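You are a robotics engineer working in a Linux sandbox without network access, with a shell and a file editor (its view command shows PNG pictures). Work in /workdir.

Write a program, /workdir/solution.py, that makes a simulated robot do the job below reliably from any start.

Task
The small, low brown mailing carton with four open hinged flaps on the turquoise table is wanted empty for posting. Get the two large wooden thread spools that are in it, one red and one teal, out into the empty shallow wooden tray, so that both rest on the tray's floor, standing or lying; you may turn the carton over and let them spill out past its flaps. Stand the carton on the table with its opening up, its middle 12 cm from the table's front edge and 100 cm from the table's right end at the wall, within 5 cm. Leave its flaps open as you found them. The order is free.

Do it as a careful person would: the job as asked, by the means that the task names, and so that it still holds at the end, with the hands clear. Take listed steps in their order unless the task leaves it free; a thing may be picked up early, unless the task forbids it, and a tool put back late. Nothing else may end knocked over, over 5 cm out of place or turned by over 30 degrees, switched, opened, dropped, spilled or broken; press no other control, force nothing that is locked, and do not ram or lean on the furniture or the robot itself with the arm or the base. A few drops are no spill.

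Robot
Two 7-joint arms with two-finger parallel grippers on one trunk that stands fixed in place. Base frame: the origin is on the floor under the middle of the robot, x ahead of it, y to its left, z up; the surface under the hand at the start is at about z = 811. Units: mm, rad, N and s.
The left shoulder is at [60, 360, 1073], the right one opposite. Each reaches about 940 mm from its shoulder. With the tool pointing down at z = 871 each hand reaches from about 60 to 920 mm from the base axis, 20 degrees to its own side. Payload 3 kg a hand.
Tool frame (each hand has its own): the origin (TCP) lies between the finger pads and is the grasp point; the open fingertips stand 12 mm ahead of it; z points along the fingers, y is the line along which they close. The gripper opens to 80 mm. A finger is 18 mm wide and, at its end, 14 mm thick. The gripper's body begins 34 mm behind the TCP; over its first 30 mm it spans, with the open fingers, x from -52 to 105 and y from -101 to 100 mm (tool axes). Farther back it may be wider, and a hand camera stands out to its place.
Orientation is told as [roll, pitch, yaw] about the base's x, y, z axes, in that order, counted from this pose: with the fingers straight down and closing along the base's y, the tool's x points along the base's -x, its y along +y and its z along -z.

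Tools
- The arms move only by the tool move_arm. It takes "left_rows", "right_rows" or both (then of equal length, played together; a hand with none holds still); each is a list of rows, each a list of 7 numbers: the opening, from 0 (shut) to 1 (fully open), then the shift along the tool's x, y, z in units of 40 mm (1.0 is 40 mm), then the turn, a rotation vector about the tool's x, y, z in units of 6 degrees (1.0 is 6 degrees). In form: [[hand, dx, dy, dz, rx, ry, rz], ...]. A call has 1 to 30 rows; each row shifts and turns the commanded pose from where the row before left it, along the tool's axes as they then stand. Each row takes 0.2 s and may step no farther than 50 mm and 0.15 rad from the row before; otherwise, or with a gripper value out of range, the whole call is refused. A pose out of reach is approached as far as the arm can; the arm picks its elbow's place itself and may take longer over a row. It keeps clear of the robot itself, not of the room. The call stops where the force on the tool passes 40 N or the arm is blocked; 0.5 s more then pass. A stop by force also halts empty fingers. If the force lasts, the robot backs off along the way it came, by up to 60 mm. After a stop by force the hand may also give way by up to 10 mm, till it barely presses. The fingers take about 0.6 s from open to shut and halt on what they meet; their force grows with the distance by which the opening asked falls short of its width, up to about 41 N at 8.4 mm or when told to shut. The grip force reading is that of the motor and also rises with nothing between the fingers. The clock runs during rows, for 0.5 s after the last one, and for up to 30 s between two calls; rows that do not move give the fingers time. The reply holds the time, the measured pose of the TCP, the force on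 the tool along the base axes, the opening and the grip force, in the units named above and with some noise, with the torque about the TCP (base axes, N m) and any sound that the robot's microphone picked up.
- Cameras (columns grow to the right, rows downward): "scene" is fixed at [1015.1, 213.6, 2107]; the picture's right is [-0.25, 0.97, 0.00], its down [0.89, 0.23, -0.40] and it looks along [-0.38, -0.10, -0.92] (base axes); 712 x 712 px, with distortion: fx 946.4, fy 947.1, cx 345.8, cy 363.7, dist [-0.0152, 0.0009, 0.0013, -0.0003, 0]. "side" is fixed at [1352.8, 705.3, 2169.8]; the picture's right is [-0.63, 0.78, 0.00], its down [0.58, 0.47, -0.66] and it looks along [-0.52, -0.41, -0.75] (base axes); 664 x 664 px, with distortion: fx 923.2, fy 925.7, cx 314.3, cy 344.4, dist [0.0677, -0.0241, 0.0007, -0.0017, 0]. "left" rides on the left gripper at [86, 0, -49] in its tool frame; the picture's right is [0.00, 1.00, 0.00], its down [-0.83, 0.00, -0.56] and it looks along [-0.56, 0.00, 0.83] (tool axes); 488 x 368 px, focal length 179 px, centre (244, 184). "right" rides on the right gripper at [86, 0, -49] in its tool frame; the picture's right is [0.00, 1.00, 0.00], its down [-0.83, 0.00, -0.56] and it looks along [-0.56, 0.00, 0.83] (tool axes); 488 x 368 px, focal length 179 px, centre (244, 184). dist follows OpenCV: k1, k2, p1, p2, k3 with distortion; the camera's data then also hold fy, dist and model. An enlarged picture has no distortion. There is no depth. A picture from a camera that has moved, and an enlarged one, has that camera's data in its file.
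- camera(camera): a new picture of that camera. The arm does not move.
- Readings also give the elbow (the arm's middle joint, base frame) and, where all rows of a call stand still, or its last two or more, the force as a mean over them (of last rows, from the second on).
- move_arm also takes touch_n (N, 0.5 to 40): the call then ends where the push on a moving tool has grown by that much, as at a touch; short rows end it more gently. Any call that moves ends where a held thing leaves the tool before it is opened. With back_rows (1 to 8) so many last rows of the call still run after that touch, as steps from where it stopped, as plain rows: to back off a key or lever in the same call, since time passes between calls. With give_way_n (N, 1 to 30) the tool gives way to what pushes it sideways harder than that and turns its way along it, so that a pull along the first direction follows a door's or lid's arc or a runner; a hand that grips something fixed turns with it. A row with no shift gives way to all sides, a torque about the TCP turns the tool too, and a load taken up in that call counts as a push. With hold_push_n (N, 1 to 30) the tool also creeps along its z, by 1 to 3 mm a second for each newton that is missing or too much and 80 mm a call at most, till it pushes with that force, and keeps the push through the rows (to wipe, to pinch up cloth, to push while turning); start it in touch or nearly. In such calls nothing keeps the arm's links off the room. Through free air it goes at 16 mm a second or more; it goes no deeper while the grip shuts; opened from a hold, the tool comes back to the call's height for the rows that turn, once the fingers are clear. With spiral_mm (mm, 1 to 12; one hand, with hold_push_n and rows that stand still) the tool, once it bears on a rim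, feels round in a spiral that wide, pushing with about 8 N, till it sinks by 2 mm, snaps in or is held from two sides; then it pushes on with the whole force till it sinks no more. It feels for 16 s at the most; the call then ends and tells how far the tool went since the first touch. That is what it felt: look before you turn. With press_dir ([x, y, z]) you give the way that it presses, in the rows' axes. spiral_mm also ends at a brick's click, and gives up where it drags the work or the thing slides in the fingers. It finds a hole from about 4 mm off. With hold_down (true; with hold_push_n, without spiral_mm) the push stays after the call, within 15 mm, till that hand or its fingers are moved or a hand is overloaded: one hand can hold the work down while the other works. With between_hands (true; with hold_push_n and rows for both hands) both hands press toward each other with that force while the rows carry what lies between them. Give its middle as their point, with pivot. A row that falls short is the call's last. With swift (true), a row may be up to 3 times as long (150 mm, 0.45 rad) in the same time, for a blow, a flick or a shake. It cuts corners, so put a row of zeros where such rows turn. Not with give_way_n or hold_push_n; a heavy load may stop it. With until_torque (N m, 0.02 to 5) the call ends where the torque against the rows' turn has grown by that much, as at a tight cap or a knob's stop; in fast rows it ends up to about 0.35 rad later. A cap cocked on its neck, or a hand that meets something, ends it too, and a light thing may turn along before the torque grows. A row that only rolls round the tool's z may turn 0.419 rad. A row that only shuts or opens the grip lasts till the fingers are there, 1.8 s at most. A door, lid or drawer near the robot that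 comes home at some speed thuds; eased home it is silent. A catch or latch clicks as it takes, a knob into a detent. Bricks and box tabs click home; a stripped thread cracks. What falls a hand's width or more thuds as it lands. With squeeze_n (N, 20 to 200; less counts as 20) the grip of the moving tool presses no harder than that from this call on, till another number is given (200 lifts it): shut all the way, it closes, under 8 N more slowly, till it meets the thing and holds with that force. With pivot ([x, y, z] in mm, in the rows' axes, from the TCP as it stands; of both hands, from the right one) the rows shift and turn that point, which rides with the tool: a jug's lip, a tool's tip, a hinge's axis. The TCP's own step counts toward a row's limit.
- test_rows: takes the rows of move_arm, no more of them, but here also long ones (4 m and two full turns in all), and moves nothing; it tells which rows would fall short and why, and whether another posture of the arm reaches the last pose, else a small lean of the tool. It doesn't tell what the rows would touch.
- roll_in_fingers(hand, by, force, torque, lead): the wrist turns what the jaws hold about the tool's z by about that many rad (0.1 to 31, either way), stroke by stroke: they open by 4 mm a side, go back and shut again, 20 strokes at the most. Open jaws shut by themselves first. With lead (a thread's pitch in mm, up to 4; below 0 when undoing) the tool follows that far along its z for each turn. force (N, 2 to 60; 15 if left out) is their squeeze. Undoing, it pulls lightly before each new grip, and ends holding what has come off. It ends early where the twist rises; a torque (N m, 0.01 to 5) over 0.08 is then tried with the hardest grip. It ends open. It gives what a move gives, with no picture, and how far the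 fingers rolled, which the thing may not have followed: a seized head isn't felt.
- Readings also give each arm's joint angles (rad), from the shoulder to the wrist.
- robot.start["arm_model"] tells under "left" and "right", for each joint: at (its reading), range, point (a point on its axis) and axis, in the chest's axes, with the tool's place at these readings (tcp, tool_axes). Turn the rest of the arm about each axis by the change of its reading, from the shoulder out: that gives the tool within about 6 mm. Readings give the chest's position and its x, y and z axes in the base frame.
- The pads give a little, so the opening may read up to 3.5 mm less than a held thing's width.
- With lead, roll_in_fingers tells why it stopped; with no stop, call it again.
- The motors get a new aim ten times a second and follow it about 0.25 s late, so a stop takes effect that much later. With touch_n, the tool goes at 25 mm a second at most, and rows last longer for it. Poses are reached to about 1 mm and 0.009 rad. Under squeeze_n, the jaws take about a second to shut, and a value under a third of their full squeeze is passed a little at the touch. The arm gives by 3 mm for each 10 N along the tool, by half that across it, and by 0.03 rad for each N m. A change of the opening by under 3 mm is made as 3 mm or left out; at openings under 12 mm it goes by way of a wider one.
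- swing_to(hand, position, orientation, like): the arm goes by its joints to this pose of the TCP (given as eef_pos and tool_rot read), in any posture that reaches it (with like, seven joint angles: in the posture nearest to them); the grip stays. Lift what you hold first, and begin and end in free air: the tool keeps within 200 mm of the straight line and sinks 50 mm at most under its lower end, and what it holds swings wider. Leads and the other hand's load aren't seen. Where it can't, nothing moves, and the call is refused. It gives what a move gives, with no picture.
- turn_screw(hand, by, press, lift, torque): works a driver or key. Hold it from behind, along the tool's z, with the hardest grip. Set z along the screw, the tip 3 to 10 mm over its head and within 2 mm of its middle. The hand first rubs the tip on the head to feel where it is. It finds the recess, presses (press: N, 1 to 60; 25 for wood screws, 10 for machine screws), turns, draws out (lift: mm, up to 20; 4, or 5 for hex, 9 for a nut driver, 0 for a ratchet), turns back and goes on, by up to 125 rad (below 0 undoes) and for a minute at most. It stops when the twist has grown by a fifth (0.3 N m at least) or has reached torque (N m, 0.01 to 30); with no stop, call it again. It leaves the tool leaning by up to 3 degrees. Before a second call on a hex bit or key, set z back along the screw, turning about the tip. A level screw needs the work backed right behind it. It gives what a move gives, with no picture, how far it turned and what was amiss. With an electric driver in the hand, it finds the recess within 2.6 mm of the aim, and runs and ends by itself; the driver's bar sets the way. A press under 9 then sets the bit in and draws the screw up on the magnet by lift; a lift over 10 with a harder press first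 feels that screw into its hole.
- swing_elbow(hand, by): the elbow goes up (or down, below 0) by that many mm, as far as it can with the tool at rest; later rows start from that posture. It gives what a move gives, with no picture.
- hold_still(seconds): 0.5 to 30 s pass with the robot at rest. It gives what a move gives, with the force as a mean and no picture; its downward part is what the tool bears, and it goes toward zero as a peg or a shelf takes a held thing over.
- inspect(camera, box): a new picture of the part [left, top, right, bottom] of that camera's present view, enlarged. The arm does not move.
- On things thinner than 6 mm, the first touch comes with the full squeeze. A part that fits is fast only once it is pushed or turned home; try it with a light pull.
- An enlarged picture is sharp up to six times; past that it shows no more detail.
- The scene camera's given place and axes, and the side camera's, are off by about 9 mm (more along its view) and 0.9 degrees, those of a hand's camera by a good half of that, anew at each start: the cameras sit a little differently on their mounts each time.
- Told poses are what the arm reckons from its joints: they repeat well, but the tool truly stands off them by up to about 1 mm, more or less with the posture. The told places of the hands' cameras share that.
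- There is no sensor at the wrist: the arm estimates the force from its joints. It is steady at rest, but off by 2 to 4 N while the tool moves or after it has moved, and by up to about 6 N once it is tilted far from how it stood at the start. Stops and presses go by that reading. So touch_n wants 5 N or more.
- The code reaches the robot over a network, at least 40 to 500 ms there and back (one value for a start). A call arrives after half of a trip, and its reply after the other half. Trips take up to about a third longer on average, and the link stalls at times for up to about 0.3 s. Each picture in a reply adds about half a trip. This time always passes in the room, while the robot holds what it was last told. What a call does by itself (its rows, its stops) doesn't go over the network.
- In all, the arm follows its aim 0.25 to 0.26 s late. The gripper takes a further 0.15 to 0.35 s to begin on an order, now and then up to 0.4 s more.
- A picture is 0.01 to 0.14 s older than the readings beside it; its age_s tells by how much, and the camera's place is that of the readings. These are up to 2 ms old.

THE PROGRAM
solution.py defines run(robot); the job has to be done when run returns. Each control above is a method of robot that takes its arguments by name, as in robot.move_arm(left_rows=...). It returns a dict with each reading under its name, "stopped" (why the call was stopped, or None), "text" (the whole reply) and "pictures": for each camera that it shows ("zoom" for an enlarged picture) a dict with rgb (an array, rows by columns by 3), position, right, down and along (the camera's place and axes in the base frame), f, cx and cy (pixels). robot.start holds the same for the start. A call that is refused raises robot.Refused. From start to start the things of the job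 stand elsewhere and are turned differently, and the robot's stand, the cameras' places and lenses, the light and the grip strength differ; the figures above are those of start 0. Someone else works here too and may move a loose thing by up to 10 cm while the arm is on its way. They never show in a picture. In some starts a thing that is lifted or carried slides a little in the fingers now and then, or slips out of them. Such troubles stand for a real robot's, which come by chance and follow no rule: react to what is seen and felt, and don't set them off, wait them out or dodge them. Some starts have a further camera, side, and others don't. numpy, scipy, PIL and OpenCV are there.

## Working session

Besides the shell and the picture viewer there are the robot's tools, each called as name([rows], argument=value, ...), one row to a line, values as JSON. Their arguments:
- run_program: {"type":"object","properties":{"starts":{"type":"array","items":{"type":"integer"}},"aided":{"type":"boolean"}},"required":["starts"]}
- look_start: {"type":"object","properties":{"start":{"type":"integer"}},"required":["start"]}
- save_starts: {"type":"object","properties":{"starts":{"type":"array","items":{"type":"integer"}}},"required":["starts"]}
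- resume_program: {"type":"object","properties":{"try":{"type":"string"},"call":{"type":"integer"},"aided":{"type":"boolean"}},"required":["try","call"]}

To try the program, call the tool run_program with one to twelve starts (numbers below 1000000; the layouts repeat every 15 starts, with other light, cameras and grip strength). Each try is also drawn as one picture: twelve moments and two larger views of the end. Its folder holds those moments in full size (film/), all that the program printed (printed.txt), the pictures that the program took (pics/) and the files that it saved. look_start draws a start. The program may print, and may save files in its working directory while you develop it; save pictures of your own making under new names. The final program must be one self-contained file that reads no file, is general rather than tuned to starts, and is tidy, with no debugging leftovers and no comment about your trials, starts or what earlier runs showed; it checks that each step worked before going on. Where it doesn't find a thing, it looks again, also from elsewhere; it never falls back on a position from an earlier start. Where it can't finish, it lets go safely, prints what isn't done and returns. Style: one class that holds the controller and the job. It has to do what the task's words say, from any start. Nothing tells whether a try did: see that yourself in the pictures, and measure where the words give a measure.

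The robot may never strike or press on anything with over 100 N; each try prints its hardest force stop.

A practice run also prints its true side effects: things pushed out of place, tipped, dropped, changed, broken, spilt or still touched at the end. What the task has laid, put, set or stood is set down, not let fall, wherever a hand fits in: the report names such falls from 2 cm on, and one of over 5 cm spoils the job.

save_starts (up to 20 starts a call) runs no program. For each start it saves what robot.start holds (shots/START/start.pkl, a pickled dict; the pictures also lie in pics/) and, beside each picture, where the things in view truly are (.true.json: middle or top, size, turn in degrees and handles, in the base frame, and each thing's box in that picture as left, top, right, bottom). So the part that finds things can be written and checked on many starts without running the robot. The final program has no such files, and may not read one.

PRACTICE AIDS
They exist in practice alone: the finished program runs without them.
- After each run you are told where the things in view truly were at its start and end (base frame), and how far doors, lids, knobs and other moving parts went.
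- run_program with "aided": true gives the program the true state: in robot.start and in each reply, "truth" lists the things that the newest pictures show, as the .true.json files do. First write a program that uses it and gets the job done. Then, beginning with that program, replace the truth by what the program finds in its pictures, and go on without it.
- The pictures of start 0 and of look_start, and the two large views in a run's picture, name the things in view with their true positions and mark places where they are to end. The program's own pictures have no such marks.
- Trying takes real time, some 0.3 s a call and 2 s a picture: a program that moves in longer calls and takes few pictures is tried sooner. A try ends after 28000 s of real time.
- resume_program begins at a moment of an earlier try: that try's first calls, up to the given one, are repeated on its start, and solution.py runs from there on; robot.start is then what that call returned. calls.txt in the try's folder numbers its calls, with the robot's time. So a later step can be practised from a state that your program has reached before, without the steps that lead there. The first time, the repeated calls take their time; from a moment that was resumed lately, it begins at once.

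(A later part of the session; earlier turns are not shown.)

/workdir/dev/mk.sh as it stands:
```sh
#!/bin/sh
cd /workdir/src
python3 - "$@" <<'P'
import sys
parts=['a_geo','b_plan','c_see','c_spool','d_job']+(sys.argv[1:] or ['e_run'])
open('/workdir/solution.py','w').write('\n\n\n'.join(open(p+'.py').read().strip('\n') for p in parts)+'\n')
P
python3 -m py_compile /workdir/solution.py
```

View /workdir/runs/025_start65/film.png

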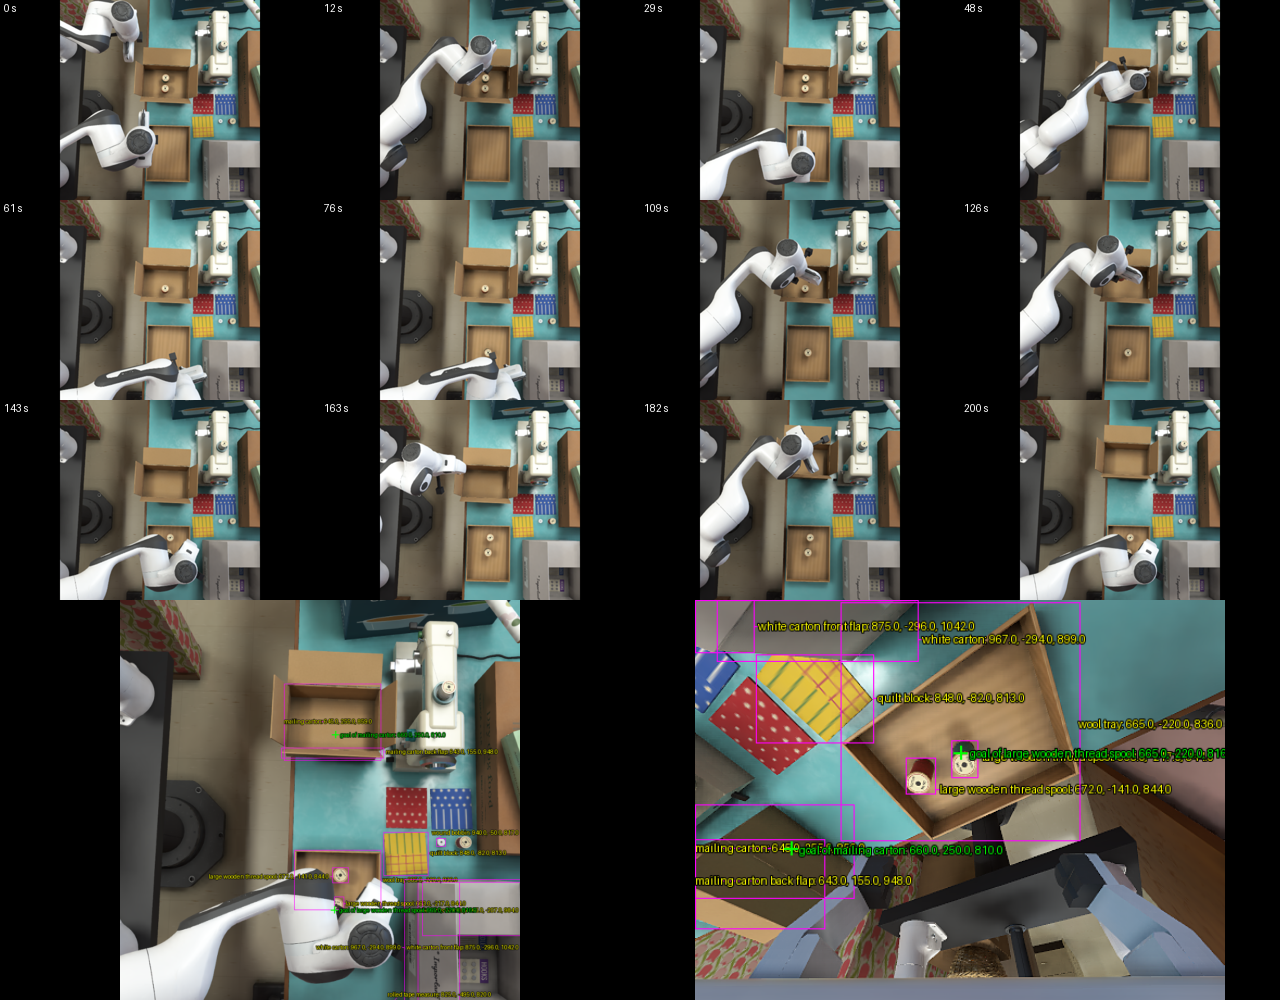

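```bash
cd /workdir; grep -n -B12 -A14 "left the tool" runs/025_start65/log.txt | cut -c1-230
```

```text
61-ACT grasp [643.4 109.7 865.2] [-116.9  -12.3   -1.7] gap 6.8
62-    go r [ 615.1  128.9 1067.6] [-117.  -12.   -2.] err [-0.1 -0.5  0.1] w 80.0 F [-0.2, -1.4, -0.3] t 109.2 dq 2 q3 3 ey 171   
63-    go r [ 615.7  129.6 1058.8] [-117.  -12.   -2.] err [ 0.5  0.2 -0.4] w 69.9 F [-2.2, -1.2, 0.9] t 110.9 dq 2 q3 3 ey 173   
64-    go r [637.  113.5 909.9] [-117.  -12.   -2.] err [ 0.  -0.7  0.4] w 69.9 F [-1.4, -2.1, 1.0] t 117.7 dq 1 q3 1 ey 184   
65-  last look shift [-0.5 -0.3  0. ] c 8.3 s 0.99 outline 31.8 shot 14
66-    go r [642.9 110.  865. ] [-117.  -12.   -2.] err [-0.5  0.3 -0.2] w 69.9 F [0.3, -0.9, 1.4] t 120.8 dq 1 q3 1 ey 189   
67-    go r [642.9 110.2 865.4] [-117.  -12.   -2.] err [0.  0.2 0.4] w 39.7 F [0.1, -1.4, 0.5] t 123.0 dq 1 q3 1 ey 189   
68-        truth [[644, 108, 843, 178, 1], [663, -217, 844, 176, 0], 'C', [643, 137, 859, 179, 0], 165, 110, 110, 110, 'T', [665, -220]]
69-    go r [ 615.4  129.8 1097.5] [-117.  -12.   -2.] err [0.2 0.4 0.2] w 39.7 F [-1.5, -0.7, -1.5] t 126.0 dq 2 q3 3 ey 174   
70-        truth [[616, 128, 1075, 178, 1], [663, -217, 844, 176, 0], 'C', [643, 137, 859, 179, 0], 165, 110, 110, 110, 'T', [665, -220]]
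71-  plan set 5 [24.6 25.  24.7 24.5] -> 0 [ 678.6 -297.6  865. ] [-89.4 -12.3  -2. ] 80 cost 2.1 
72-ACT set [ 678.6 -297.6  865. ] [-89.4 -12.3  -2. ] gap 24.6
73:    go r [ 672.4 -148.1 1109.2] [ 27. -12.  -2.] err [ 37.  142.8  11.7] w 0.0 F [2.1, -1.3, -0.4] t 133.0 dq 1 q3 2 ey 44 stopped (right hand): the held thing left the tool; the commanded pose is now the measured THUD 
74-        truth [[672, -141, 844, -50, 0], [663, -217, 844, 176, 0], 'C', [643, 137, 859, 179, 0], 110, 110, 110, 'T', [665, -220]]
75-    go r [ 673.1 -146.7 1109.3] [ 27. -12.  -2.] err [0.7 1.4 0.1] w 0.0 F [1.0, 0.0, -1.3] t 134.4 dq 1 q3 2 ey 44   
76-    go r [ 673.1 -146.7 1109.3] [ 27. -12.  -2.] err [0. 0. 0.] w 80.0 F [1.1, 0.1, -1.2] t 136.0 dq 1 q3 2 ey 44   
77-    go r [ 635.4 -218.7 1080. ] [0. 0. 0.] err [-0.6 -0.2 -1. ] w 80.0 F [0.9, -0.3, 0.5] t 137.7 dq 0 q3 -3 ey 31   
78-    go r [ 692.1 -233.6 1080.8] [150.  -0.  -0.] err [ 0.2 -0.1 -0.2] w 80.0 F [-1.4, -0.3, 0.3] t 142.6 dq 1 q3 4 ey 28   
79-        truth [[672, -141, 844, -50, 0], [663, -217, 844, 176, 0], 'C', [643, 137, 859, 179, 0], 110, 110, 'T', [665, -220]]
80-    go r [ 670.7  151.  1081.1] [-155.    2.   10.] err [0.7 0.2 0.1] w 80.0 F [-1.3, -2.0, -0.5] t 145.2 dq 2 q3 3 ey 179   
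81-        truth [[672, -141, 844, -50, 0], [663, -217, 844, 176, 0], 'C', [643, 137, 859, 179, 0], 165, 110, 110, 110, 'T', [665, -220]]
82-    go r [ 640.4  108.3 1081.5] [85. -0. -0.] err [0.2 0.1 0.5] w 80.0 F [0.4, 1.7, 0.1] t 149.4 dq 1 q3 1 ey 165   
83-    go r [ 617.9  155.  1080.4] [-35.   0.  -0.] err [-0.3 -0.3 -0.6] w 80.0 F [-1.3, -2.4, 1.2] t 153.7 dq 0 q3 -0 ey 191   
84-  support 0.93 tray 2 shot 19
85-  support 0.84 carton 3 shot 19
86-LOOK 15 5 tray [ 666.  -218.7    0.2] carton [642.8 138.2  88.9 163.3 109.8 110.1 109.6] err [-0.2  1.2]
87-  spool T tray [0.0, 0.0, 1.0] c 16.8 s 0.94 err [0.9 1.5 0. ] tilt 0
```

```bash
cd /workdir; dev/mk.sh x_log x_t6
```

```text
(no output)
```

run_program(starts=[76,80,82], aided=true)

```text
start 76: the program ran to its end; ended at 1226 s after 503 calls; force stops 0; side effects: spool was dropped, not set down; spool was dropped, not set down; picture: runs/026_start76/film.png
truly, at the start (base frame, mm): large wooden thread spool middle [605.0, 31.0, 843.0], turned -2.0 degrees; wool tray top [615.0, -270.0, 816.0], turned -90.0 degrees; large wooden thread spool middle [603.0, -25.0, 843.0], turned -2.0 degrees; mailing carton middle [604.0, 3.0, 859.0], turned -2.0 degrees; turquoise table top top [840.0, -100.0, 811.0], turned -90.0 degrees; mailing carton back flap middle [607.0, 102.0, 948.0], turned to 110.0 degrees (shut 0.0, open 170.0); mailing carton left flap middle [470.0, 7.0, 943.0], turned to 110.0 degrees (shut 0.0, open 170.0); cream sewing machine pattern dial middle [779.0, 142.0, 991.0], turned to 0.0 degrees (shut 0.0, open 90.0); mailing carton front flap middle [600.0, -123.0, 919.0], turned to 165.2 degrees (shut 0.0, open 170.0); mailing carton right flap middle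 [738.0, -1.0, 943.0], turned to 110.0 degrees (shut 0.0, open 170.0); cream sewing machine stitch length dial middle [779.0, 142.0, 916.0], turned to 90.0 degrees (shut 0.0, open 180.0); small plastic thread spool middle [840.0, 225.0, 1072.0], turned -11.0 degrees; white carton front flap middle [825.0, -346.0, 1042.0], turned to 62.0 degrees (shut 0.0, open 170.0); cream sewing machine handwheel middle [840.0, 80.0, 991.0], turned to 0.0 degrees (shut 0.0, open 360.0); cream sewing machine power switch middle [751.0, 115.0, 837.0], turned to -0.0 degrees (shut 0.0, open 40.0); cream sewing machine start button middle [795.0, 382.0, 1011.0], slid to -0.0 (shut 0.0, open 4.0)
truly, at the end (base frame, mm): large wooden thread spool middle [622.0, -271.0, 834.0], turned 18.0 degrees; wool tray top [615.0, -270.0, 816.0], turned -90.0 degrees; large wooden thread spool middle [609.0, -353.0, 834.0], turned -124.0 degrees; mailing carton middle [597.0, 207.0, 859.0], turned -2.0 degrees; turquoise table top top [840.0, -100.0, 811.0], turned -90.0 degrees; white carton front flap middle [825.0, -346.0, 1042.0], turned to 62.0 degrees (shut 0.0, open 170.0); wool tray middle [615.0, -270.0, 836.0], turned -90.0 degrees; white carton left flap middle [915.0, -257.0, 984.0], turned to -0.0 degrees (shut 0.0, open 170.0); quilt block middle [798.0, -132.0, 813.0], turned -86.0 degrees; white carton middle [917.0, -344.0, 899.0], turned -89.0 degrees; notions card middle [867.0, -346.0, 818.0], turned -90.0 degrees; white carton right flap middle [920.0, -530.0, 1028.0], turned to 132.0 degrees (shut 0.0, open 170.0); notions card middle [870.0, -428.0, 818.0], turned -90.0 degrees; rolled tape measure middle [775.0, -545.0, 820.0], turned -90.0 degrees; mailing carton front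 flap middle [594.0, 81.0, 916.0], turned to 170.0 degrees (shut 0.0, open 170.0); white carton back flap middle [1042.0, -342.0, 1048.0], turned to 95.0 degrees (shut 0.0, open 170.0)
truly, parts that move: mailing carton back flap turns from 0 (shut) to 170 (open) degrees: 110 at the start, 110 to 110.3 on the way, 110.3 at the end; mailing carton left flap turns from 0 (shut) to 170 (open) degrees: 110 at the start, 110 to 120 on the way, 111.5 at the end; cream sewing machine pattern dial turns from 0 (shut) to 90 (open) degrees: 0 at the start, 0 to 0 on the way, 0 at the end; mailing carton front flap turns from 0 (shut) to 170 (open) degrees: 165.2 at the start, 165.2 to 170 on the way, 170 at the end; mailing carton right flap turns from 0 (shut) to 170 (open) degrees: 110 at the start, 110 to 110.3 on the way, 110.3 at the end; cream sewing machine stitch length dial turns from 0 (shut) to 180 (open) degrees: 90 at the start, 90 to 90 on the way, 90 at the end; white carton front flap turns from 0 (shut) to 170 (open) degrees: 62 at the start, 62 to 62 on the way, 62 at the end; cream sewing machine handwheel turns from 0 (shut) to 360 (open) degrees: 0 at the start, 0 to 0 on the way, 0 at the end
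Done.

start 80: the program ran to its end; ended at 1238 s after 443 calls; force stops 0; side effects: spool was dropped, not set down; spool was dropped, not set down; picture: runs/026_start80/film.png
truly, at the start (base frame, mm): large wooden thread spool middle [642.0, 109.0, 843.0], turned 179.0 degrees; wool tray top [665.0, -220.0, 816.0], turned -90.0 degrees; large wooden thread spool middle [644.0, 165.0, 843.0], turned 179.0 degrees; mailing carton middle [643.0, 137.0, 859.0], turned 179.0 degrees; turquoise table top top [890.0, -50.0, 811.0], turned -90.0 degrees; mailing carton back flap middle [641.0, 37.0, 948.0], turned to 110.0 degrees (shut 0.0, open 170.0); mailing carton front flap middle [646.0, 263.0, 919.0], turned to 165.2 degrees (shut 0.0, open 170.0); white carton front flap middle [875.0, -296.0, 1042.0], turned to 62.0 degrees (shut 0.0, open 170.0); mailing carton right flap middle [509.0, 140.0, 943.0], turned to 110.0 degrees (shut 0.0, open 170.0); cream sewing machine start button middle [845.0, 432.0, 1011.0], slid to -0.0 (shut 0.0, open 4.0); wool tray middle [665.0, -220.0, 836.0], turned -90.0 degrees; cream sewing machine pattern dial middle [829.0, 192.0, 991.0], turned to 0.0 degrees (shut 0.0, open 90.0); small plastic thread spool middle [890.0, 275.0, 1072.0], turned -11.0 degrees; mailing carton left flap middle [777.0, 134.0, 943.0], turned to 110.0 degrees (shut 0.0, open 170.0); white carton left flap middle [965.0, -207.0, 984.0], turned to -0.0 degrees (shut 0.0, open 170.0); cream sewing machine foot lifter middle [848.0, 465.0, 986.0], turned to 0.0 degrees (shut 0.0, open 55.0)
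truly, at the end (base frame, mm): large wooden thread spool middle [675.0, -218.0, 834.0], turned 71.0 degrees; wool tray top [665.0, -220.0, 816.0], turned -90.0 degrees; large wooden thread spool middle [628.0, -138.0, 834.0], turned -5.0 degrees; mailing carton middle [645.0, 257.0, 859.0], turned 179.0 degrees; turquoise table top top [890.0, -50.0, 811.0], turned -90.0 degrees; white carton front flap middle [875.0, -296.0, 1042.0], turned to 62.0 degrees (shut 0.0, open 170.0); wool tray middle [665.0, -220.0, 836.0], turned -90.0 degrees; white carton left flap middle [965.0, -207.0, 984.0], turned to -0.0 degrees (shut 0.0, open 170.0); quilt block middle [848.0, -82.0, 813.0], turned -86.0 degrees; white carton middle [967.0, -294.0, 899.0], turned -89.0 degrees; notions card middle [917.0, -296.0, 818.0], turned -90.0 degrees; notions card middle [920.0, -378.0, 818.0], turned -90.0 degrees; white carton back flap middle [1092.0, -292.0, 1048.0], turned to 95.0 degrees (shut 0.0, open 170.0); wound bobbin middle [940.0, -50.0, 817.0], turned -90.0 degrees; mailing carton back flap middle [643.0, 154.0, 947.0], turned to 115.7 degrees (shut 0.0, open 170.0); quilt block middle [850.0, 40.0, 813.0], turned -90.0 degrees
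truly, parts that move: mailing carton back flap turns from 0 (shut) to 170 (open) degrees: 110 at the start, 110 to 115.7 on the way, 115.7 at the end; mailing carton front flap turns from 0 (shut) to 170 (open) degrees: 165.2 at the start, 165.2 to 166 on the way, 166 at the end; white carton front flap turns from 0 (shut) to 170 (open) degrees: 62 at the start, 62 to 62 on the way, 62 at the end; mailing carton right flap turns from 0 (shut) to 170 (open) degrees: 110 at the start, 109.7 to 124.1 on the way, 111.4 at the end; cream sewing machine start button slides from 0 (shut) to 4 (open) mm: -0 at the start, -0 to -0 on the way, -0 at the end; cream sewing machine pattern dial turns from 0 (shut) to 90 (open) degrees: 0 at the start, 0 to 0 on the way, 0 at the end; mailing carton left flap turns from 0 (shut) to 170 (open) degrees: 110 at the start, 110 to 110.3 on the way, 110.3 at the end; white carton left flap turns from 0 (shut) to 170 (open) degrees: -0 at the start, -0 to -0 on the way, -0 at the end
Done.

start 82: the program ran to its end; ended at 508 s after 209 calls; force stops 0; side effects: spool was dropped, not set down; spool was dropped, not set down; picture: runs/026_start82/film.png
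truly, at the start (base frame, mm): large wooden thread spool middle [688.0, 110.0, 843.0], turned -90.0 degrees; wool tray top [665.0, -220.0, 816.0], turned -90.0 degrees; large wooden thread spool middle [632.0, 110.0, 843.0], turned -90.0 degrees; mailing carton middle [660.0, 110.0, 859.0], turned -90.0 degrees; turquoise table top top [890.0, -50.0, 811.0], turned -90.0 degrees; mailing carton left flap middle [660.0, 244.0, 943.0], turned to 110.0 degrees (shut 0.0, open 170.0); mailing carton front flap middle [534.0, 110.0, 919.0], turned to 165.2 degrees (shut 0.0, open 170.0); mailing carton right flap middle [660.0, -25.0, 943.0], turned to 110.0 degrees (shut 0.0, open 170.0); white carton front flap middle [875.0, -296.0, 1042.0], turned to 62.0 degrees (shut 0.0, open 170.0); mailing carton back flap middle [760.0, 110.0, 948.0], turned to 110.0 degrees (shut 0.0, open 170.0); wool tray middle [665.0, -220.0, 836.0], turned -90.0 degrees; cream sewing machine pattern dial middle [829.0, 192.0, 991.0], turned to 0.0 degrees (shut 0.0, open 90.0); small plastic thread spool middle [890.0, 275.0, 1072.0], turned -11.0 degrees; cream sewing machine stitch length dial middle [829.0, 192.0, 916.0], turned to 90.0 degrees (shut 0.0, open 180.0); cream sewing machine start button middle [845.0, 432.0, 1011.0], slid to -0.0 (shut 0.0, open 4.0); white carton left flap middle [965.0, -207.0, 984.0], turned to -0.0 degrees (shut 0.0, open 170.0)
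truly, at the end (base frame, mm): large wooden thread spool middle [640.0, -124.0, 844.0], turned 132.0 degrees; wool tray top [665.0, -224.0, 816.0], turned -89.0 degrees; large wooden thread spool middle [673.0, -216.0, 834.0], turned 103.0 degrees; mailing carton middle [658.0, 256.0, 859.0], turned -90.0 degrees; turquoise table top top [890.0, -50.0, 811.0], turned -90.0 degrees; white carton front flap middle [875.0, -296.0, 1042.0], turned to 62.0 degrees (shut 0.0, open 170.0); wool tray middle [665.0, -224.0, 836.0], turned -89.0 degrees; white carton left flap middle [965.0, -207.0, 984.0], turned to -0.0 degrees (shut 0.0, open 170.0); quilt block middle [848.0, -82.0, 813.0], turned -86.0 degrees; mailing carton right flap middle [658.0, 119.0, 942.0], turned to 112.7 degrees (shut 0.0, open 170.0); white carton middle [967.0, -294.0, 899.0], turned -89.0 degrees; rolled tape measure middle [825.0, -495.0, 820.0], turned -90.0 degrees; white carton right flap middle [970.0, -480.0, 1028.0], turned to 132.0 degrees (shut 0.0, open 170.0); quilt block middle [850.0, 40.0, 813.0], turned -90.0 degrees; wound bobbin middle [940.0, -50.0, 817.0], turned -90.0 degrees; cream sewing machine handwheel middle [890.0, 130.0, 991.0], turned to 0.0 degrees (shut 0.0, open 360.0)
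truly, parts that move: mailing carton left flap turns from 0 (shut) to 170 (open) degrees: 110 at the start, 110 to 110.1 on the way, 110.1 at the end; mailing carton front flap turns from 0 (shut) to 170 (open) degrees: 165.2 at the start, 165.2 to 165.6 on the way, 165.6 at the end; mailing carton right flap turns from 0 (shut) to 170 (open) degrees: 110 at the start, 110 to 113.3 on the way, 112.7 at the end; white carton front flap turns from 0 (shut) to 170 (open) degrees: 62 at the start, 62 to 62 on the way, 62 at the end; mailing carton back flap turns from 0 (shut) to 170 (open) degrees: 110 at the start, 110 to 110.1 on the way, 110.1 at the end; cream sewing machine pattern dial turns from 0 (shut) to 90 (open) degrees: 0 at the start, 0 to 0 on the way, 0 at the end; cream sewing machine stitch length dial turns from 0 (shut) to 180 (open) degrees: 90 at the start, 90 to 90 on the way, 90 at the end; cream sewing machine start button slides from 0 (shut) to 4 (open) mm: -0 at the start, -0 to -0 on the way, -0 at the end
Done.
```

```bash
cd /workdir; python3 dev/rep.py 026; for s in 76 80 82; do echo == $s; grep -E "^ACT|^  spool|MOVED|THUD|SHORT|blocked" runs/026_start$s/log.txt | cut -c1-130 | sed 's/ c [0-9.]* s/ s/' | awk 'NR<=400' | grep -v "^  spool . tray" | cut -c1-110 | head -70; done
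```

```text
026_start76 grasp(7.3) drop(0) THUD grasp(7.7) drop(0) grasp(7.4) SLIP grasp(7.4) drop(0) THUD rake(5.5) rake(5.4) grasp(5.2) drop(0) THUD rake(4.0) grasp(5.7) SLIP grasp(6.7) drop(0) SLIP rake(3.4) rake(3.6) grasp(5.2) SLIP grasp(7.0) drop(0) THUD rake(2.9) grasp(5.2) set(13.8) rake(2.4) rake(3.2) rake(4.1) rake(5.7) grasp(3.2) SLIP grasp(6.6) set(13.8) flap(20.0) flap(20.0) | sup 0.53 0.52 sperr 1.7 166 110 111 111/170 110 111 111 | END [] miss 11.0 t 1226.2 pics 160
026_start80 grasp(7.2) SLIP grasp(7.2) drop(0) THUD grasp(6.7) drop(0) THUD flap(20.0) rake(5.4) rake(5.7) rake(5.8) grasp(6.3) drop(0) THUD rake(5.0) rake(5.1) grasp(3.7) SLIP grasp(7.0) SLIP grasp(4.2) drop(0) THUD grasp(2.5) drop(0) THUD rake(5.0) rake(2.5) rake(4.6) rake(5.1) grasp(6.4) drop(0) THUD grasp(7.2) set(13.6) flap(20.0) flap(20.0) | sup 0.8 0.58 sperr 1.6 163 110 110 110/164 111 115 110 | END [] miss 13.1 t 1237.4 pics 140
026_start82 grasp(7.3) drop(0) THUD grasp(7.1) drop(0) THUD grasp(6.2) drop(0) THUD flap(20.0) rake(5.0) grasp(6.8) drop(0) THUD rake(5.1) rake(5.2) grasp(6.5) drop(0) THUD flap(20.0) | sup 0.83 0.64 sperr 1.7 164 111 110 110/164 113 110 111 | END [] miss 0.3 t 507.4 pics 67
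== 76
  spool R [-28.8   0.9  32. ] [0.0, 0.0, 1.0] s 1.00 err [0.8 0.4 0. ] tilt 0
  spool T [27.2  0.6 32. ] [0.0, 0.0, 1.0] s 1.14 err [0.6 0.4 0. ] tilt 0
ACT grasp [604.2 -25.2 852.1] [112.1  -1.6  16.9] gap 7.3
ACT drop [ 614.2 -143.4  811. ] x 0
    go r [ 614.4 -143.3 1089.2] [112.  -2.  17.] err [ 0.1  0.3 -0.2] w 80.0 F [2.1, 1.8, -1.3] t 81.3 dq 0 q3
  spool T [ 95.9   9.9 119.6] [-0.98, -0.1, -0.19] s 0.92 err [ 0.6  0.4 -0.4] tilt 101
  spool R [-29.    0.4  32. ] [0.0, 0.0, 1.0] s 1.15 err [0.3 0.6 0. ] tilt 0
ACT grasp [610.5 -93.  933.1] [-176.3  -10.5   -0.6] gap 7.7
ACT drop [622.   15.1 811. ] x 0
  spool T [33.3 96.6 23. ] [-1.0, 0.0, 0.0] s 0.86 err [0.4 0.9 1. ] tilt 90
  spool R [-30.1  -0.6  32. ] [0.0, 0.0, 1.0] s 1.19 err [0.4 0.6 0. ] tilt 0
ACT grasp [604.4  33.8 844.7] [-90.   -0.4  35.2] gap 7.4
    go r [ 602.3  -35.1 1033.9] [-90.  -1.  35.] err [ -1.3   1.  -55.4] w 0.0 F [1.6, -2.2, -1.1] t 167.8 dq 
  spool T [33.3 96.5 23. ] [-1.0, -0.01, 0.0] s 0.84 err [0.3 1.  1. ] tilt 90
  spool R [48.4  4.5 38. ] [-0.65, -0.18, -0.74] s 0.85 err [0.9 0.1 1. ] tilt 42
ACT grasp [607.6 -49.7 851.1] [97.6 -2.9 19.6] gap 7.4
ACT drop [526.4  40.1 811. ] x 0
    go r [ 526.7   40.3 1091.1] [97. -3. 20.] err [0.4 0.1 0. ] w 80.0 F [-0.5, 0.5, -2.0] t 214.7 dq 0 q3 1 e
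  spool R [-16.5 -69.   23. ] [-0.97, -0.26, 0.0] s 0.80 err [ 1.  -0.5  1. ] tilt 90
  spool T [33.4 96.6 23. ] [-1.0, -0.0, 0.0] s 0.86 err [0.8 1.  1. ] tilt 90
ACT rake [520.9  26.1 886.3] [ 87.3 -39.2   3.1] gap 5.5
  spool T [33.5 96.7 23. ] [-1.0, 0.01, 0.0] s 0.85 err [0.8 0.9 1. ] tilt 90
  spool R [-14.5 -58.2  23. ] [-0.97, -0.26, 0.0] s 0.89 err [0.6 0.  1. ] tilt 90
ACT rake [573.8 -16.3 881.6] [-144.3   -8.3    0.9] gap 5.4
  spool T [33.4 96.8 23. ] [-1.0, 0.01, 0.0] s 0.85 err [0.8 1.1 1. ] tilt 90
  spool R [-11.3 -36.3  23. ] [-0.97, -0.25, 0.0] s 0.97 err [0.4 0.2 1. ] tilt 90
ACT grasp [584.5   8.9 838.6] [-70.3   3.6  23.4] gap 5.2
ACT drop [625.5 -26.4 811. ] x 0
    go r [ 625.5  -26.6 1091.9] [-70.   4.  23.] err [-0.1  0.1  0. ] w 80.0 F [1.4, -2.1, 1.1] t 367.4 dq 0 q
  spool T [33.4 96.7 23. ] [-1.0, 0.02, 0.0] s 0.80 err [-0.3  1.   1. ] tilt 90
  spool R [ 1.6 49.2 23. ] [-0.94, -0.34, 0.0] s 0.93 err [0.3 0.3 1. ] tilt 90
ACT rake [657.3 -34.5 880.4] [-2.4 12.4  0.1] gap 4.0
  spool T [33.5 96.8 23. ] [-1.0, 0.02, 0.0] s 0.84 err [-0.4  1.   1. ] tilt 90
  spool R [ 2.3 27.2 23. ] [-0.94, -0.33, 0.0] s 0.97 err [0.2 0.5 1. ] tilt 90
ACT grasp [616.1   0.  840.2] [107.6  -2.1  18.5] gap 5.7
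    go r [ 614.6    7.2 1041.5] [108.  -2.  18.] err [ -0.2   0.8 -48.5] w 16.6 F [0.5, 1.7, -2.9] t 462.9 dq 
  spool T [33.4 96.7 23. ] [-1.0, 0.01, 0.0] s 0.86 err [-0.5  1.   1. ] tilt 90
  spool R [ 4.2  4.7 23. ] [-0.95, -0.32, 0.0] s 0.98 err [-0.4  1.3  1. ] tilt 90
ACT grasp [609.6  -4.7 838.9] [100.4  -2.8  21.6] gap 6.7
ACT drop [680.7 -34.4 811. ] x 0
    go r [ 608.1    3.9 1092.1] [100.  -3.  22.] err [-72.6  38.3   1. ] w 0.0 F [-0.6, 0.8, 0.0] t 508.9 dq 1
  spool T [33.4 96.7 23. ] [-1.0, 0.01, 0.0] s 0.86 err [-0.3  1.   1. ] tilt 90
  spool R [-26.7 -70.4  23. ] [-0.6, 0.8, 0.0] s 0.95 err [ 0.8 -0.2  1. ] tilt 90
ACT rake [545.7  14.2 867.4] [ 56.7 -23.3  15.9] gap 3.4
  spool T [33.2 96.7 23. ] [-1.0, 0.0, 0.0] s 0.84 err [-0.1  1.3  1. ] tilt 90
  spool R [-23.  -58.2  23. ] [-0.6, 0.8, 0.0] s 0.93 err [0.9 0.7 1. ] tilt 90
ACT rake [553.4  13.3 871.2] [ 57.9 -19.   11.4] gap 3.6
  spool T [33.5 96.4 23. ] [-1.0, 0.01, 0.0] s 0.84 err [-0.5  1.1  1. ] tilt 90
  spool R [-18.  -46.4  23. ] [-0.59, 0.81, 0.0] s 0.92 err [0.5 0.4 1. ] tilt 90
ACT grasp [564.5  22.5 844.3] [-56.7  10.   31.6] gap 5.2
    go r [ 613.   -19.4 1038.5] [-57.  10.  32.] err [ -1.    1.1 -59.3] w 40.3 F [2.6, -1.8, -0.9] t 661.2 dq
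  spool T [33.5 96.5 23. ] [-1.0, -0.0, 0.0] s 0.85 err [-0.4  1.   1. ] tilt 90
  spool R [17.3 -2.7 23. ] [-0.53, 0.85, 0.0] s 0.92 err [1.1 0.5 1. ] tilt 90
ACT grasp [601.2 -13.2 843.8] [113.9  -6.7  18.9] gap 7.0
ACT drop [613.1 -50.2 811. ] x 0
    go r [ 613.5  -50.1 1094.7] [114.  -7.  19.] err [0.2 0.1 0. ] w 80.0 F [-1.2, 1.5, -2.5] t 707.8 dq 1 q3 
  spool T [33.3 96.8 23. ] [-1.0, 0.0, 0.0] s 0.79 err [0.  1.1 1. ] tilt 90
  spool R [-7.7 50.  23. ] [-0.96, -0.27, 0.0] s 0.91 err [0.6 0.7 1. ] tilt 90
ACT rake [611.8 -18.4 879.7] [-64.4   6.2   1.4] gap 2.9
  spool T [33.2 96.6 23. ] [-1.0, 0.01, 0.0] s 0.83 err [-0.2  1.3  1. ] tilt 90
  spool R [-2.5 27.6 23. ] [-0.96, -0.28, 0.0] s 0.96 err [0.1 0.3 1. ] tilt 90
ACT grasp [617.7   2.1 840.1] [108.5  -1.4  17.1] gap 5.2
ACT set [ 616.9 -267.4  840.7] [108.6  -1.9  17.1] gap 13.8
  spool T [33.7 96.8 23. ] [-1.0, 0.01, 0.0] s 0.85 err [-0.2  0.9  1. ] tilt 90
ACT rake [699.  -50.6 884.1] [  0.7  23.7 -25.7] gap 2.4
  spool T [31.1 91.2 23. ] [-1.0, 0.02, 0.0] s 0.89 err [1.  0.8 1. ] tilt 90
ACT rake [697.6 -47.6 883.6] [  5.1  23.8 -23. ] gap 3.2
  spool T [27.4 80.4 23. ] [-1.0, 0.01, 0.0] s 0.90 err [0.2 0.8 1. ] tilt 90
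ACT rake [691.7 -46.2 883.3] [  8.5  22.1 -18.4] gap 4.1
  spool T [23.7 58.1 23. ] [-1.0, 0.0, 0.0] s 1.00 err [0.4 0.9 1. ] tilt 90
== 80
  spool R [-27.6  -0.2  32. ] [0.0, 0.0, 1.0] s 1.12 err [0.3 0.3 0. ] tilt 0
  spool T [28.7 -0.5 32. ] [0.0, 0.0, 1.0] s 1.15 err [-0.4  0.5  0. ] tilt 0
ACT grasp [642.7 166.  854.3] [-68.3   1.3  17.1] gap 7.2
  spool T [19.2 -3.  32. ] [0.0, 0.0, 1.0] s 0.96 err [-0.1  0.2  0. ] tilt 0
  spool R [-27.4  -0.3  32. ] [0.0, 0.0, 1.0] s 1.11 err [0.3 0.6 0. ] tilt 0
ACT grasp [644.5 156.3 853. ] [-62.6   0.9  15.6] gap 7.2
ACT drop [685.9 191.  811. ] x 0
    go r [ 637.9  148.9 1088.7] [-63.   1.  16.] err [0. 0. 0.] w 79.9 F [-0.4, -0.1, -0.3] t 111.3 dq 2 q3 3 
  spool T [ 30.7 -65.5  23. ] [0.94, -0.33, 0.0] s 0.97 err [-0.2  0.5  1. ] tilt 90
  spool R [-27.9  -0.4  32. ] [0.0, 0.0, 1.0] s 1.08 err [0.6 0.2 0. ] tilt 0
ACT grasp [642.5 109.3 865.5] [-117.3  -12.3   -1.6] gap 6.7
ACT drop [663.9 153.9 811. ] x 0
    go r [ 642.4  135.6 1097.2] [-117.  -12.   -2.] err [-0.1  0.   0.1] w 79.6 F [-1.3, 0.5, -0.9] t 164.6 dq
  spool R [-21.2 -48.5  23. ] [0.38, 0.92, 0.0] s 0.82 err [-0.2  1.   1. ] tilt 90
  spool T [ 30.8 -65.5  23. ] [0.94, -0.34, 0.0] s 0.95 err [-0.2  0.6  1. ] tilt 90
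ACT flap [498.7 139.6 970.8] [89.  19.8 -0. ] gap 20.0
  spool R [-20.8 -48.7  23. ] [0.38, 0.92, 0.0] s 0.84 err [-0.7  0.6  1. ] tilt 90
  spool T [ 31.2 -65.6  23. ] [0.94, -0.34, 0.0] s 0.95 err [-0.7  0.6  1. ] tilt 90
ACT rake [689.6  92.9 878.9] [-35.4 -22.8   3.7] gap 5.4
  spool R [-23.7 -47.3  23. ] [0.35, 0.94, 0.0] s 0.81 err [-1.1  1.1  1. ] tilt 90
  spool T [ 25.3 -51.3  23. ] [0.94, -0.34, 0.0] s 0.93 err [0. 1. 1.] tilt 90
ACT rake [675.6  96.4 879.9] [ -0.2 -16.6  -0. ] gap 5.7
  spool R [-38.7 -41.9  23. ] [0.32, 0.95, 0.0] s 0.80 err [0.3 1.1 0. ] tilt 90
  spool T [ 13.  -35.2  23. ] [0.95, -0.32, 0.0] s 0.96 err [-0.2  0.8  1. ] tilt 90
ACT rake [624.7  36.6 882.8] [-49.5  10.5  -0.2] gap 5.8
  spool R [-49.7 -37.5  23. ] [0.23, 0.97, 0.0] s 0.81 err [-0.2  1.   1. ] tilt 90
  spool T [ 6.4 -9.7 23. ] [0.94, -0.33, 0.0] s 0.99 err [0.1 1.2 1. ] tilt 90
ACT grasp [622.5  39.  837. ] [85.7  0.  24.4] gap 6.3
ACT drop [638.7 -95.9 811. ] x 0
    go r [ 638.9  -95.8 1088.5] [86.  0. 25.] err [0.  0.1 0. ] w 79.9 F [0.5, -0.4, 0.2] t 442.4 dq 0 q3 0 ey
  spool R [-50.3 -37.4  23. ] [0.23, 0.97, 0.0] s 0.81 err [-0.3  1.6  1. ] tilt 90
ACT rake [623.8  -5.6 880.5] [89.1 -5.4 32.1] gap 5.0
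  spool R [-43.3 -30.7  23. ] [0.18, 0.98, 0.0] s 0.85 err [-0.1  0.3  1. ] tilt 90
ACT rake [626.2  -6.2 884. ] [106.2 -13.7  33.4] gap 5.1
  spool R [-33.3 -23.4  23. ] [0.17, 0.99, 0.0] s 0.86 err [-0.3  0.3  1. ] tilt 90
ACT grasp [635.9  16.2 841.9] [92.4  8.5 32.3] gap 3.7
  spool R [-15.2 -13.6  23. ] [-0.1, -1.0, 0.0] s 0.88 err [0.2 0.3 1. ] tilt 90
ACT grasp [628.6  31.  840.5] [89.2  3.8 27.2] gap 7.0
  spool R [ 16.2 -12.   23. ] [-0.01, -1.0, 0.0] s 0.86 err [-0.2  0.7  1. ] tilt 90
ACT grasp [626.2  63.5 850.8] [89.1  0.1  7.3] gap 4.2
ACT drop [591.8   3.2 811. ] x 0
    go r [ 591.7    3.4 1086.9] [89.  0.  7.] err [0.1 0.3 0. ] w 79.9 F [0.0, -0.2, 0.2] t 723.9 dq 0 q3 -0 e
  spool R [-43.6  26.   23. ] [-0.0, -1.0, 0.0] s 0.83 err [0.5 1.2 1. ] tilt 90
ACT grasp [595.8   3.3 836.2] [72.5 -1.8 40.7] gap 2.5
ACT drop [671.4  77.8 811. ] x 0
    go r [ 570.7    5.2 1090.5] [73. -2. 41.] err [-0.1  0.  -0.2] w 79.9 F [-0.1, -2.5, -0.9] t 775.6 dq 1 q3
  spool R [-62.   51.8  23. ] [-0.01, -1.0, 0.0] s 0.77 err [-0.4  0.1  0. ] tilt 90
ACT rake [618.    6.5 877.5] [114.3   0.7  31.5] gap 5.0
  spool R [-55.4  46.3  23. ] [-0.0, -1.0, 0.0] s 0.86 err [ 0.1 -0.3  1. ] tilt 90
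ACT rake [618.5   0.1 879.8] [100.1   3.2  35.2] gap 2.5
  spool R [-44.4  38.9  23. ] [-0.0, -1.0, 0.0] s 0.86 err [0.6 0.8 1. ] tilt 90
ACT rake [618.4  29.2 880.5] [-69.8  -7.    3. ] gap 4.6
  spool R [-34.5  32.   23. ] [-0.0, -1.0, 0.0] s 0.89 err [-0.2  0.7  1. ] tilt 90
ACT rake [616.9  30.9 879.4] [-69.   -6.2   4.6] gap 5.1
  spool R [-19.2  22.7  23. ] [-0.01, -1.0, 0.0] s 0.89 err [0.  1.2 1. ] tilt 90
ACT grasp [601.6  30.5 844.2] [82.7 -8.7 28.8] gap 6.4
ACT drop [710.3  24.5 811. ] x 0
    go r [ 627.5  -24.2 1097.1] [83. -9. 29.] err [-0.3  0.   0. ] w 79.9 F [-1.2, -0.6, -0.1] t 1043.1 dq 1 q
  spool R [60.3 11.6 23. ] [0.07, -1.0, 0.0] s 0.77 err [-0.6 -0.4  0. ] tilt 90
ACT grasp [611.5 107.1 840.8] [-90.    1.5  30.3] gap 7.2
ACT set [ 674.6 -219.3  842.1] [-110.     1.8   29.4] gap 13.6
ACT flap [460.6  47.4 963.1] [89.9 33.6 -0. ] gap 20.0
ACT flap [475.2  46.7 970.1] [90.1 21.5  0. ] gap 20.0
== 82
  spool R [-28.8  -0.7  32. ] [0.0, 0.0, 1.0] s 1.08 err [-0.6 -0.8  0. ] tilt 0
  spool T [27.4 -1.  32. ] [0.0, 0.0, 1.0] s 1.16 err [-0.9 -0.6  0. ] tilt 0
ACT grasp [632.4 112.7 856.8] [-23.4  -2.   15. ] gap 7.3
ACT drop [652.3 -97.1 811. ] x 0
    go r [ 652.1  -97.3 1088.9] [-23.  -2.  15.] err [ 0.   0.2 -0.2] w 80.0 F [-0.1, 0.6, -1.5] t 56.9 dq 1 q
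  spool R [-29.3  -0.7  32. ] [0.0, 0.0, 1.0] s 1.10 err [-0.3 -0.5  0. ] tilt 0
ACT grasp [685.5 104.1 851.7] [149.4   1.2  29.7] gap 7.1
ACT drop [647.4 -63.9 811. ] x 0
    go r [ 647.8  -64.2 1089.9] [149.   1.  30.] err [ 0.3 -0.3  0.3] w 79.8 F [-0.7, -0.3, -0.5] t 109.0 dq 0
  spool R [ 11.4 156.1  28. ] [0.0, 0.0, 1.0] s 1.06 err [-0.5 -0.3  0. ] tilt 0
ACT grasp [638.3 -46.  849.8] [ 77.    6.8 -35. ] gap 6.2
ACT drop [660.4 -14.8 811. ] x 0
    go r [ 660.4  -14.3 1095.7] [ 77.   7. -35.] err [0.5 0.3 0.3] w 80.0 F [1.2, 0.6, -0.3] t 157.1 dq 0 q3 -
  spool R [ 2.6 43.8 23. ] [0.34, -0.94, 0.0] s 0.88 err [-1.1 -0.1  1. ] tilt 90
ACT flap [658.6 -37.5 970. ] [  0.1 -21.7  -0. ] gap 20.0
  spool R [ 3.  43.7 23. ] [0.34, -0.94, 0.0] s 0.85 err [-0.5 -0.3  1. ] tilt 90
ACT rake [583.6  61.4 883. ] [34.8 -9.6  3.6] gap 5.0
  spool R [ 6.5 21.6 23. ] [0.33, -0.94, 0.0] s 0.88 err [-1.1 -0.2  1. ] tilt 90
ACT grasp [611.2  57.1 841.7] [24.4  2.5 20.8] gap 6.8
ACT drop [643.5  55.5 811. ] x 0
    go r [ 607.3   29.4 1090.7] [24.  3. 21.] err [-0.3 -1.1 -0.2] w 80.0 F [-0.8, 0.2, -0.5] t 294.6 dq 0 q3 
  spool R [54.4 65.  23. ] [0.28, -0.96, 0.0] s 0.76 err [-1.   0.4  1. ] tilt 90
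ACT rake [555.8  68.  878.9] [-0.1 -3.6 13.5] gap 5.1
  spool R [36.  49.3 23. ] [0.29, -0.96, 0.0] s 0.78 err [-0.7  0.2  1. ] tilt 90
ACT rake [597.2  68.7 877.5] [-23.9  -2.8   7.6] gap 5.2
  spool R [18.7 29.9 23. ] [0.29, -0.96, 0.0] s 0.90 err [-1.4  0.6  1. ] tilt 90
ACT grasp [601.3  48.1 840.8] [32.   4.8 23.8] gap 6.5
ACT drop [ 654.  -151.3  811. ] x 0
    go r [ 654.2 -151.8 1093.8] [32.  5. 24.] err [ 0.3 -0.2 -0.1] w 79.8 F [-1.8, -0.6, -1.1] t 443.0 dq 1 q3
ACT flap [619.1 -72.  969.4] [ -0.  -22.9  -0. ] gap 20.0
```

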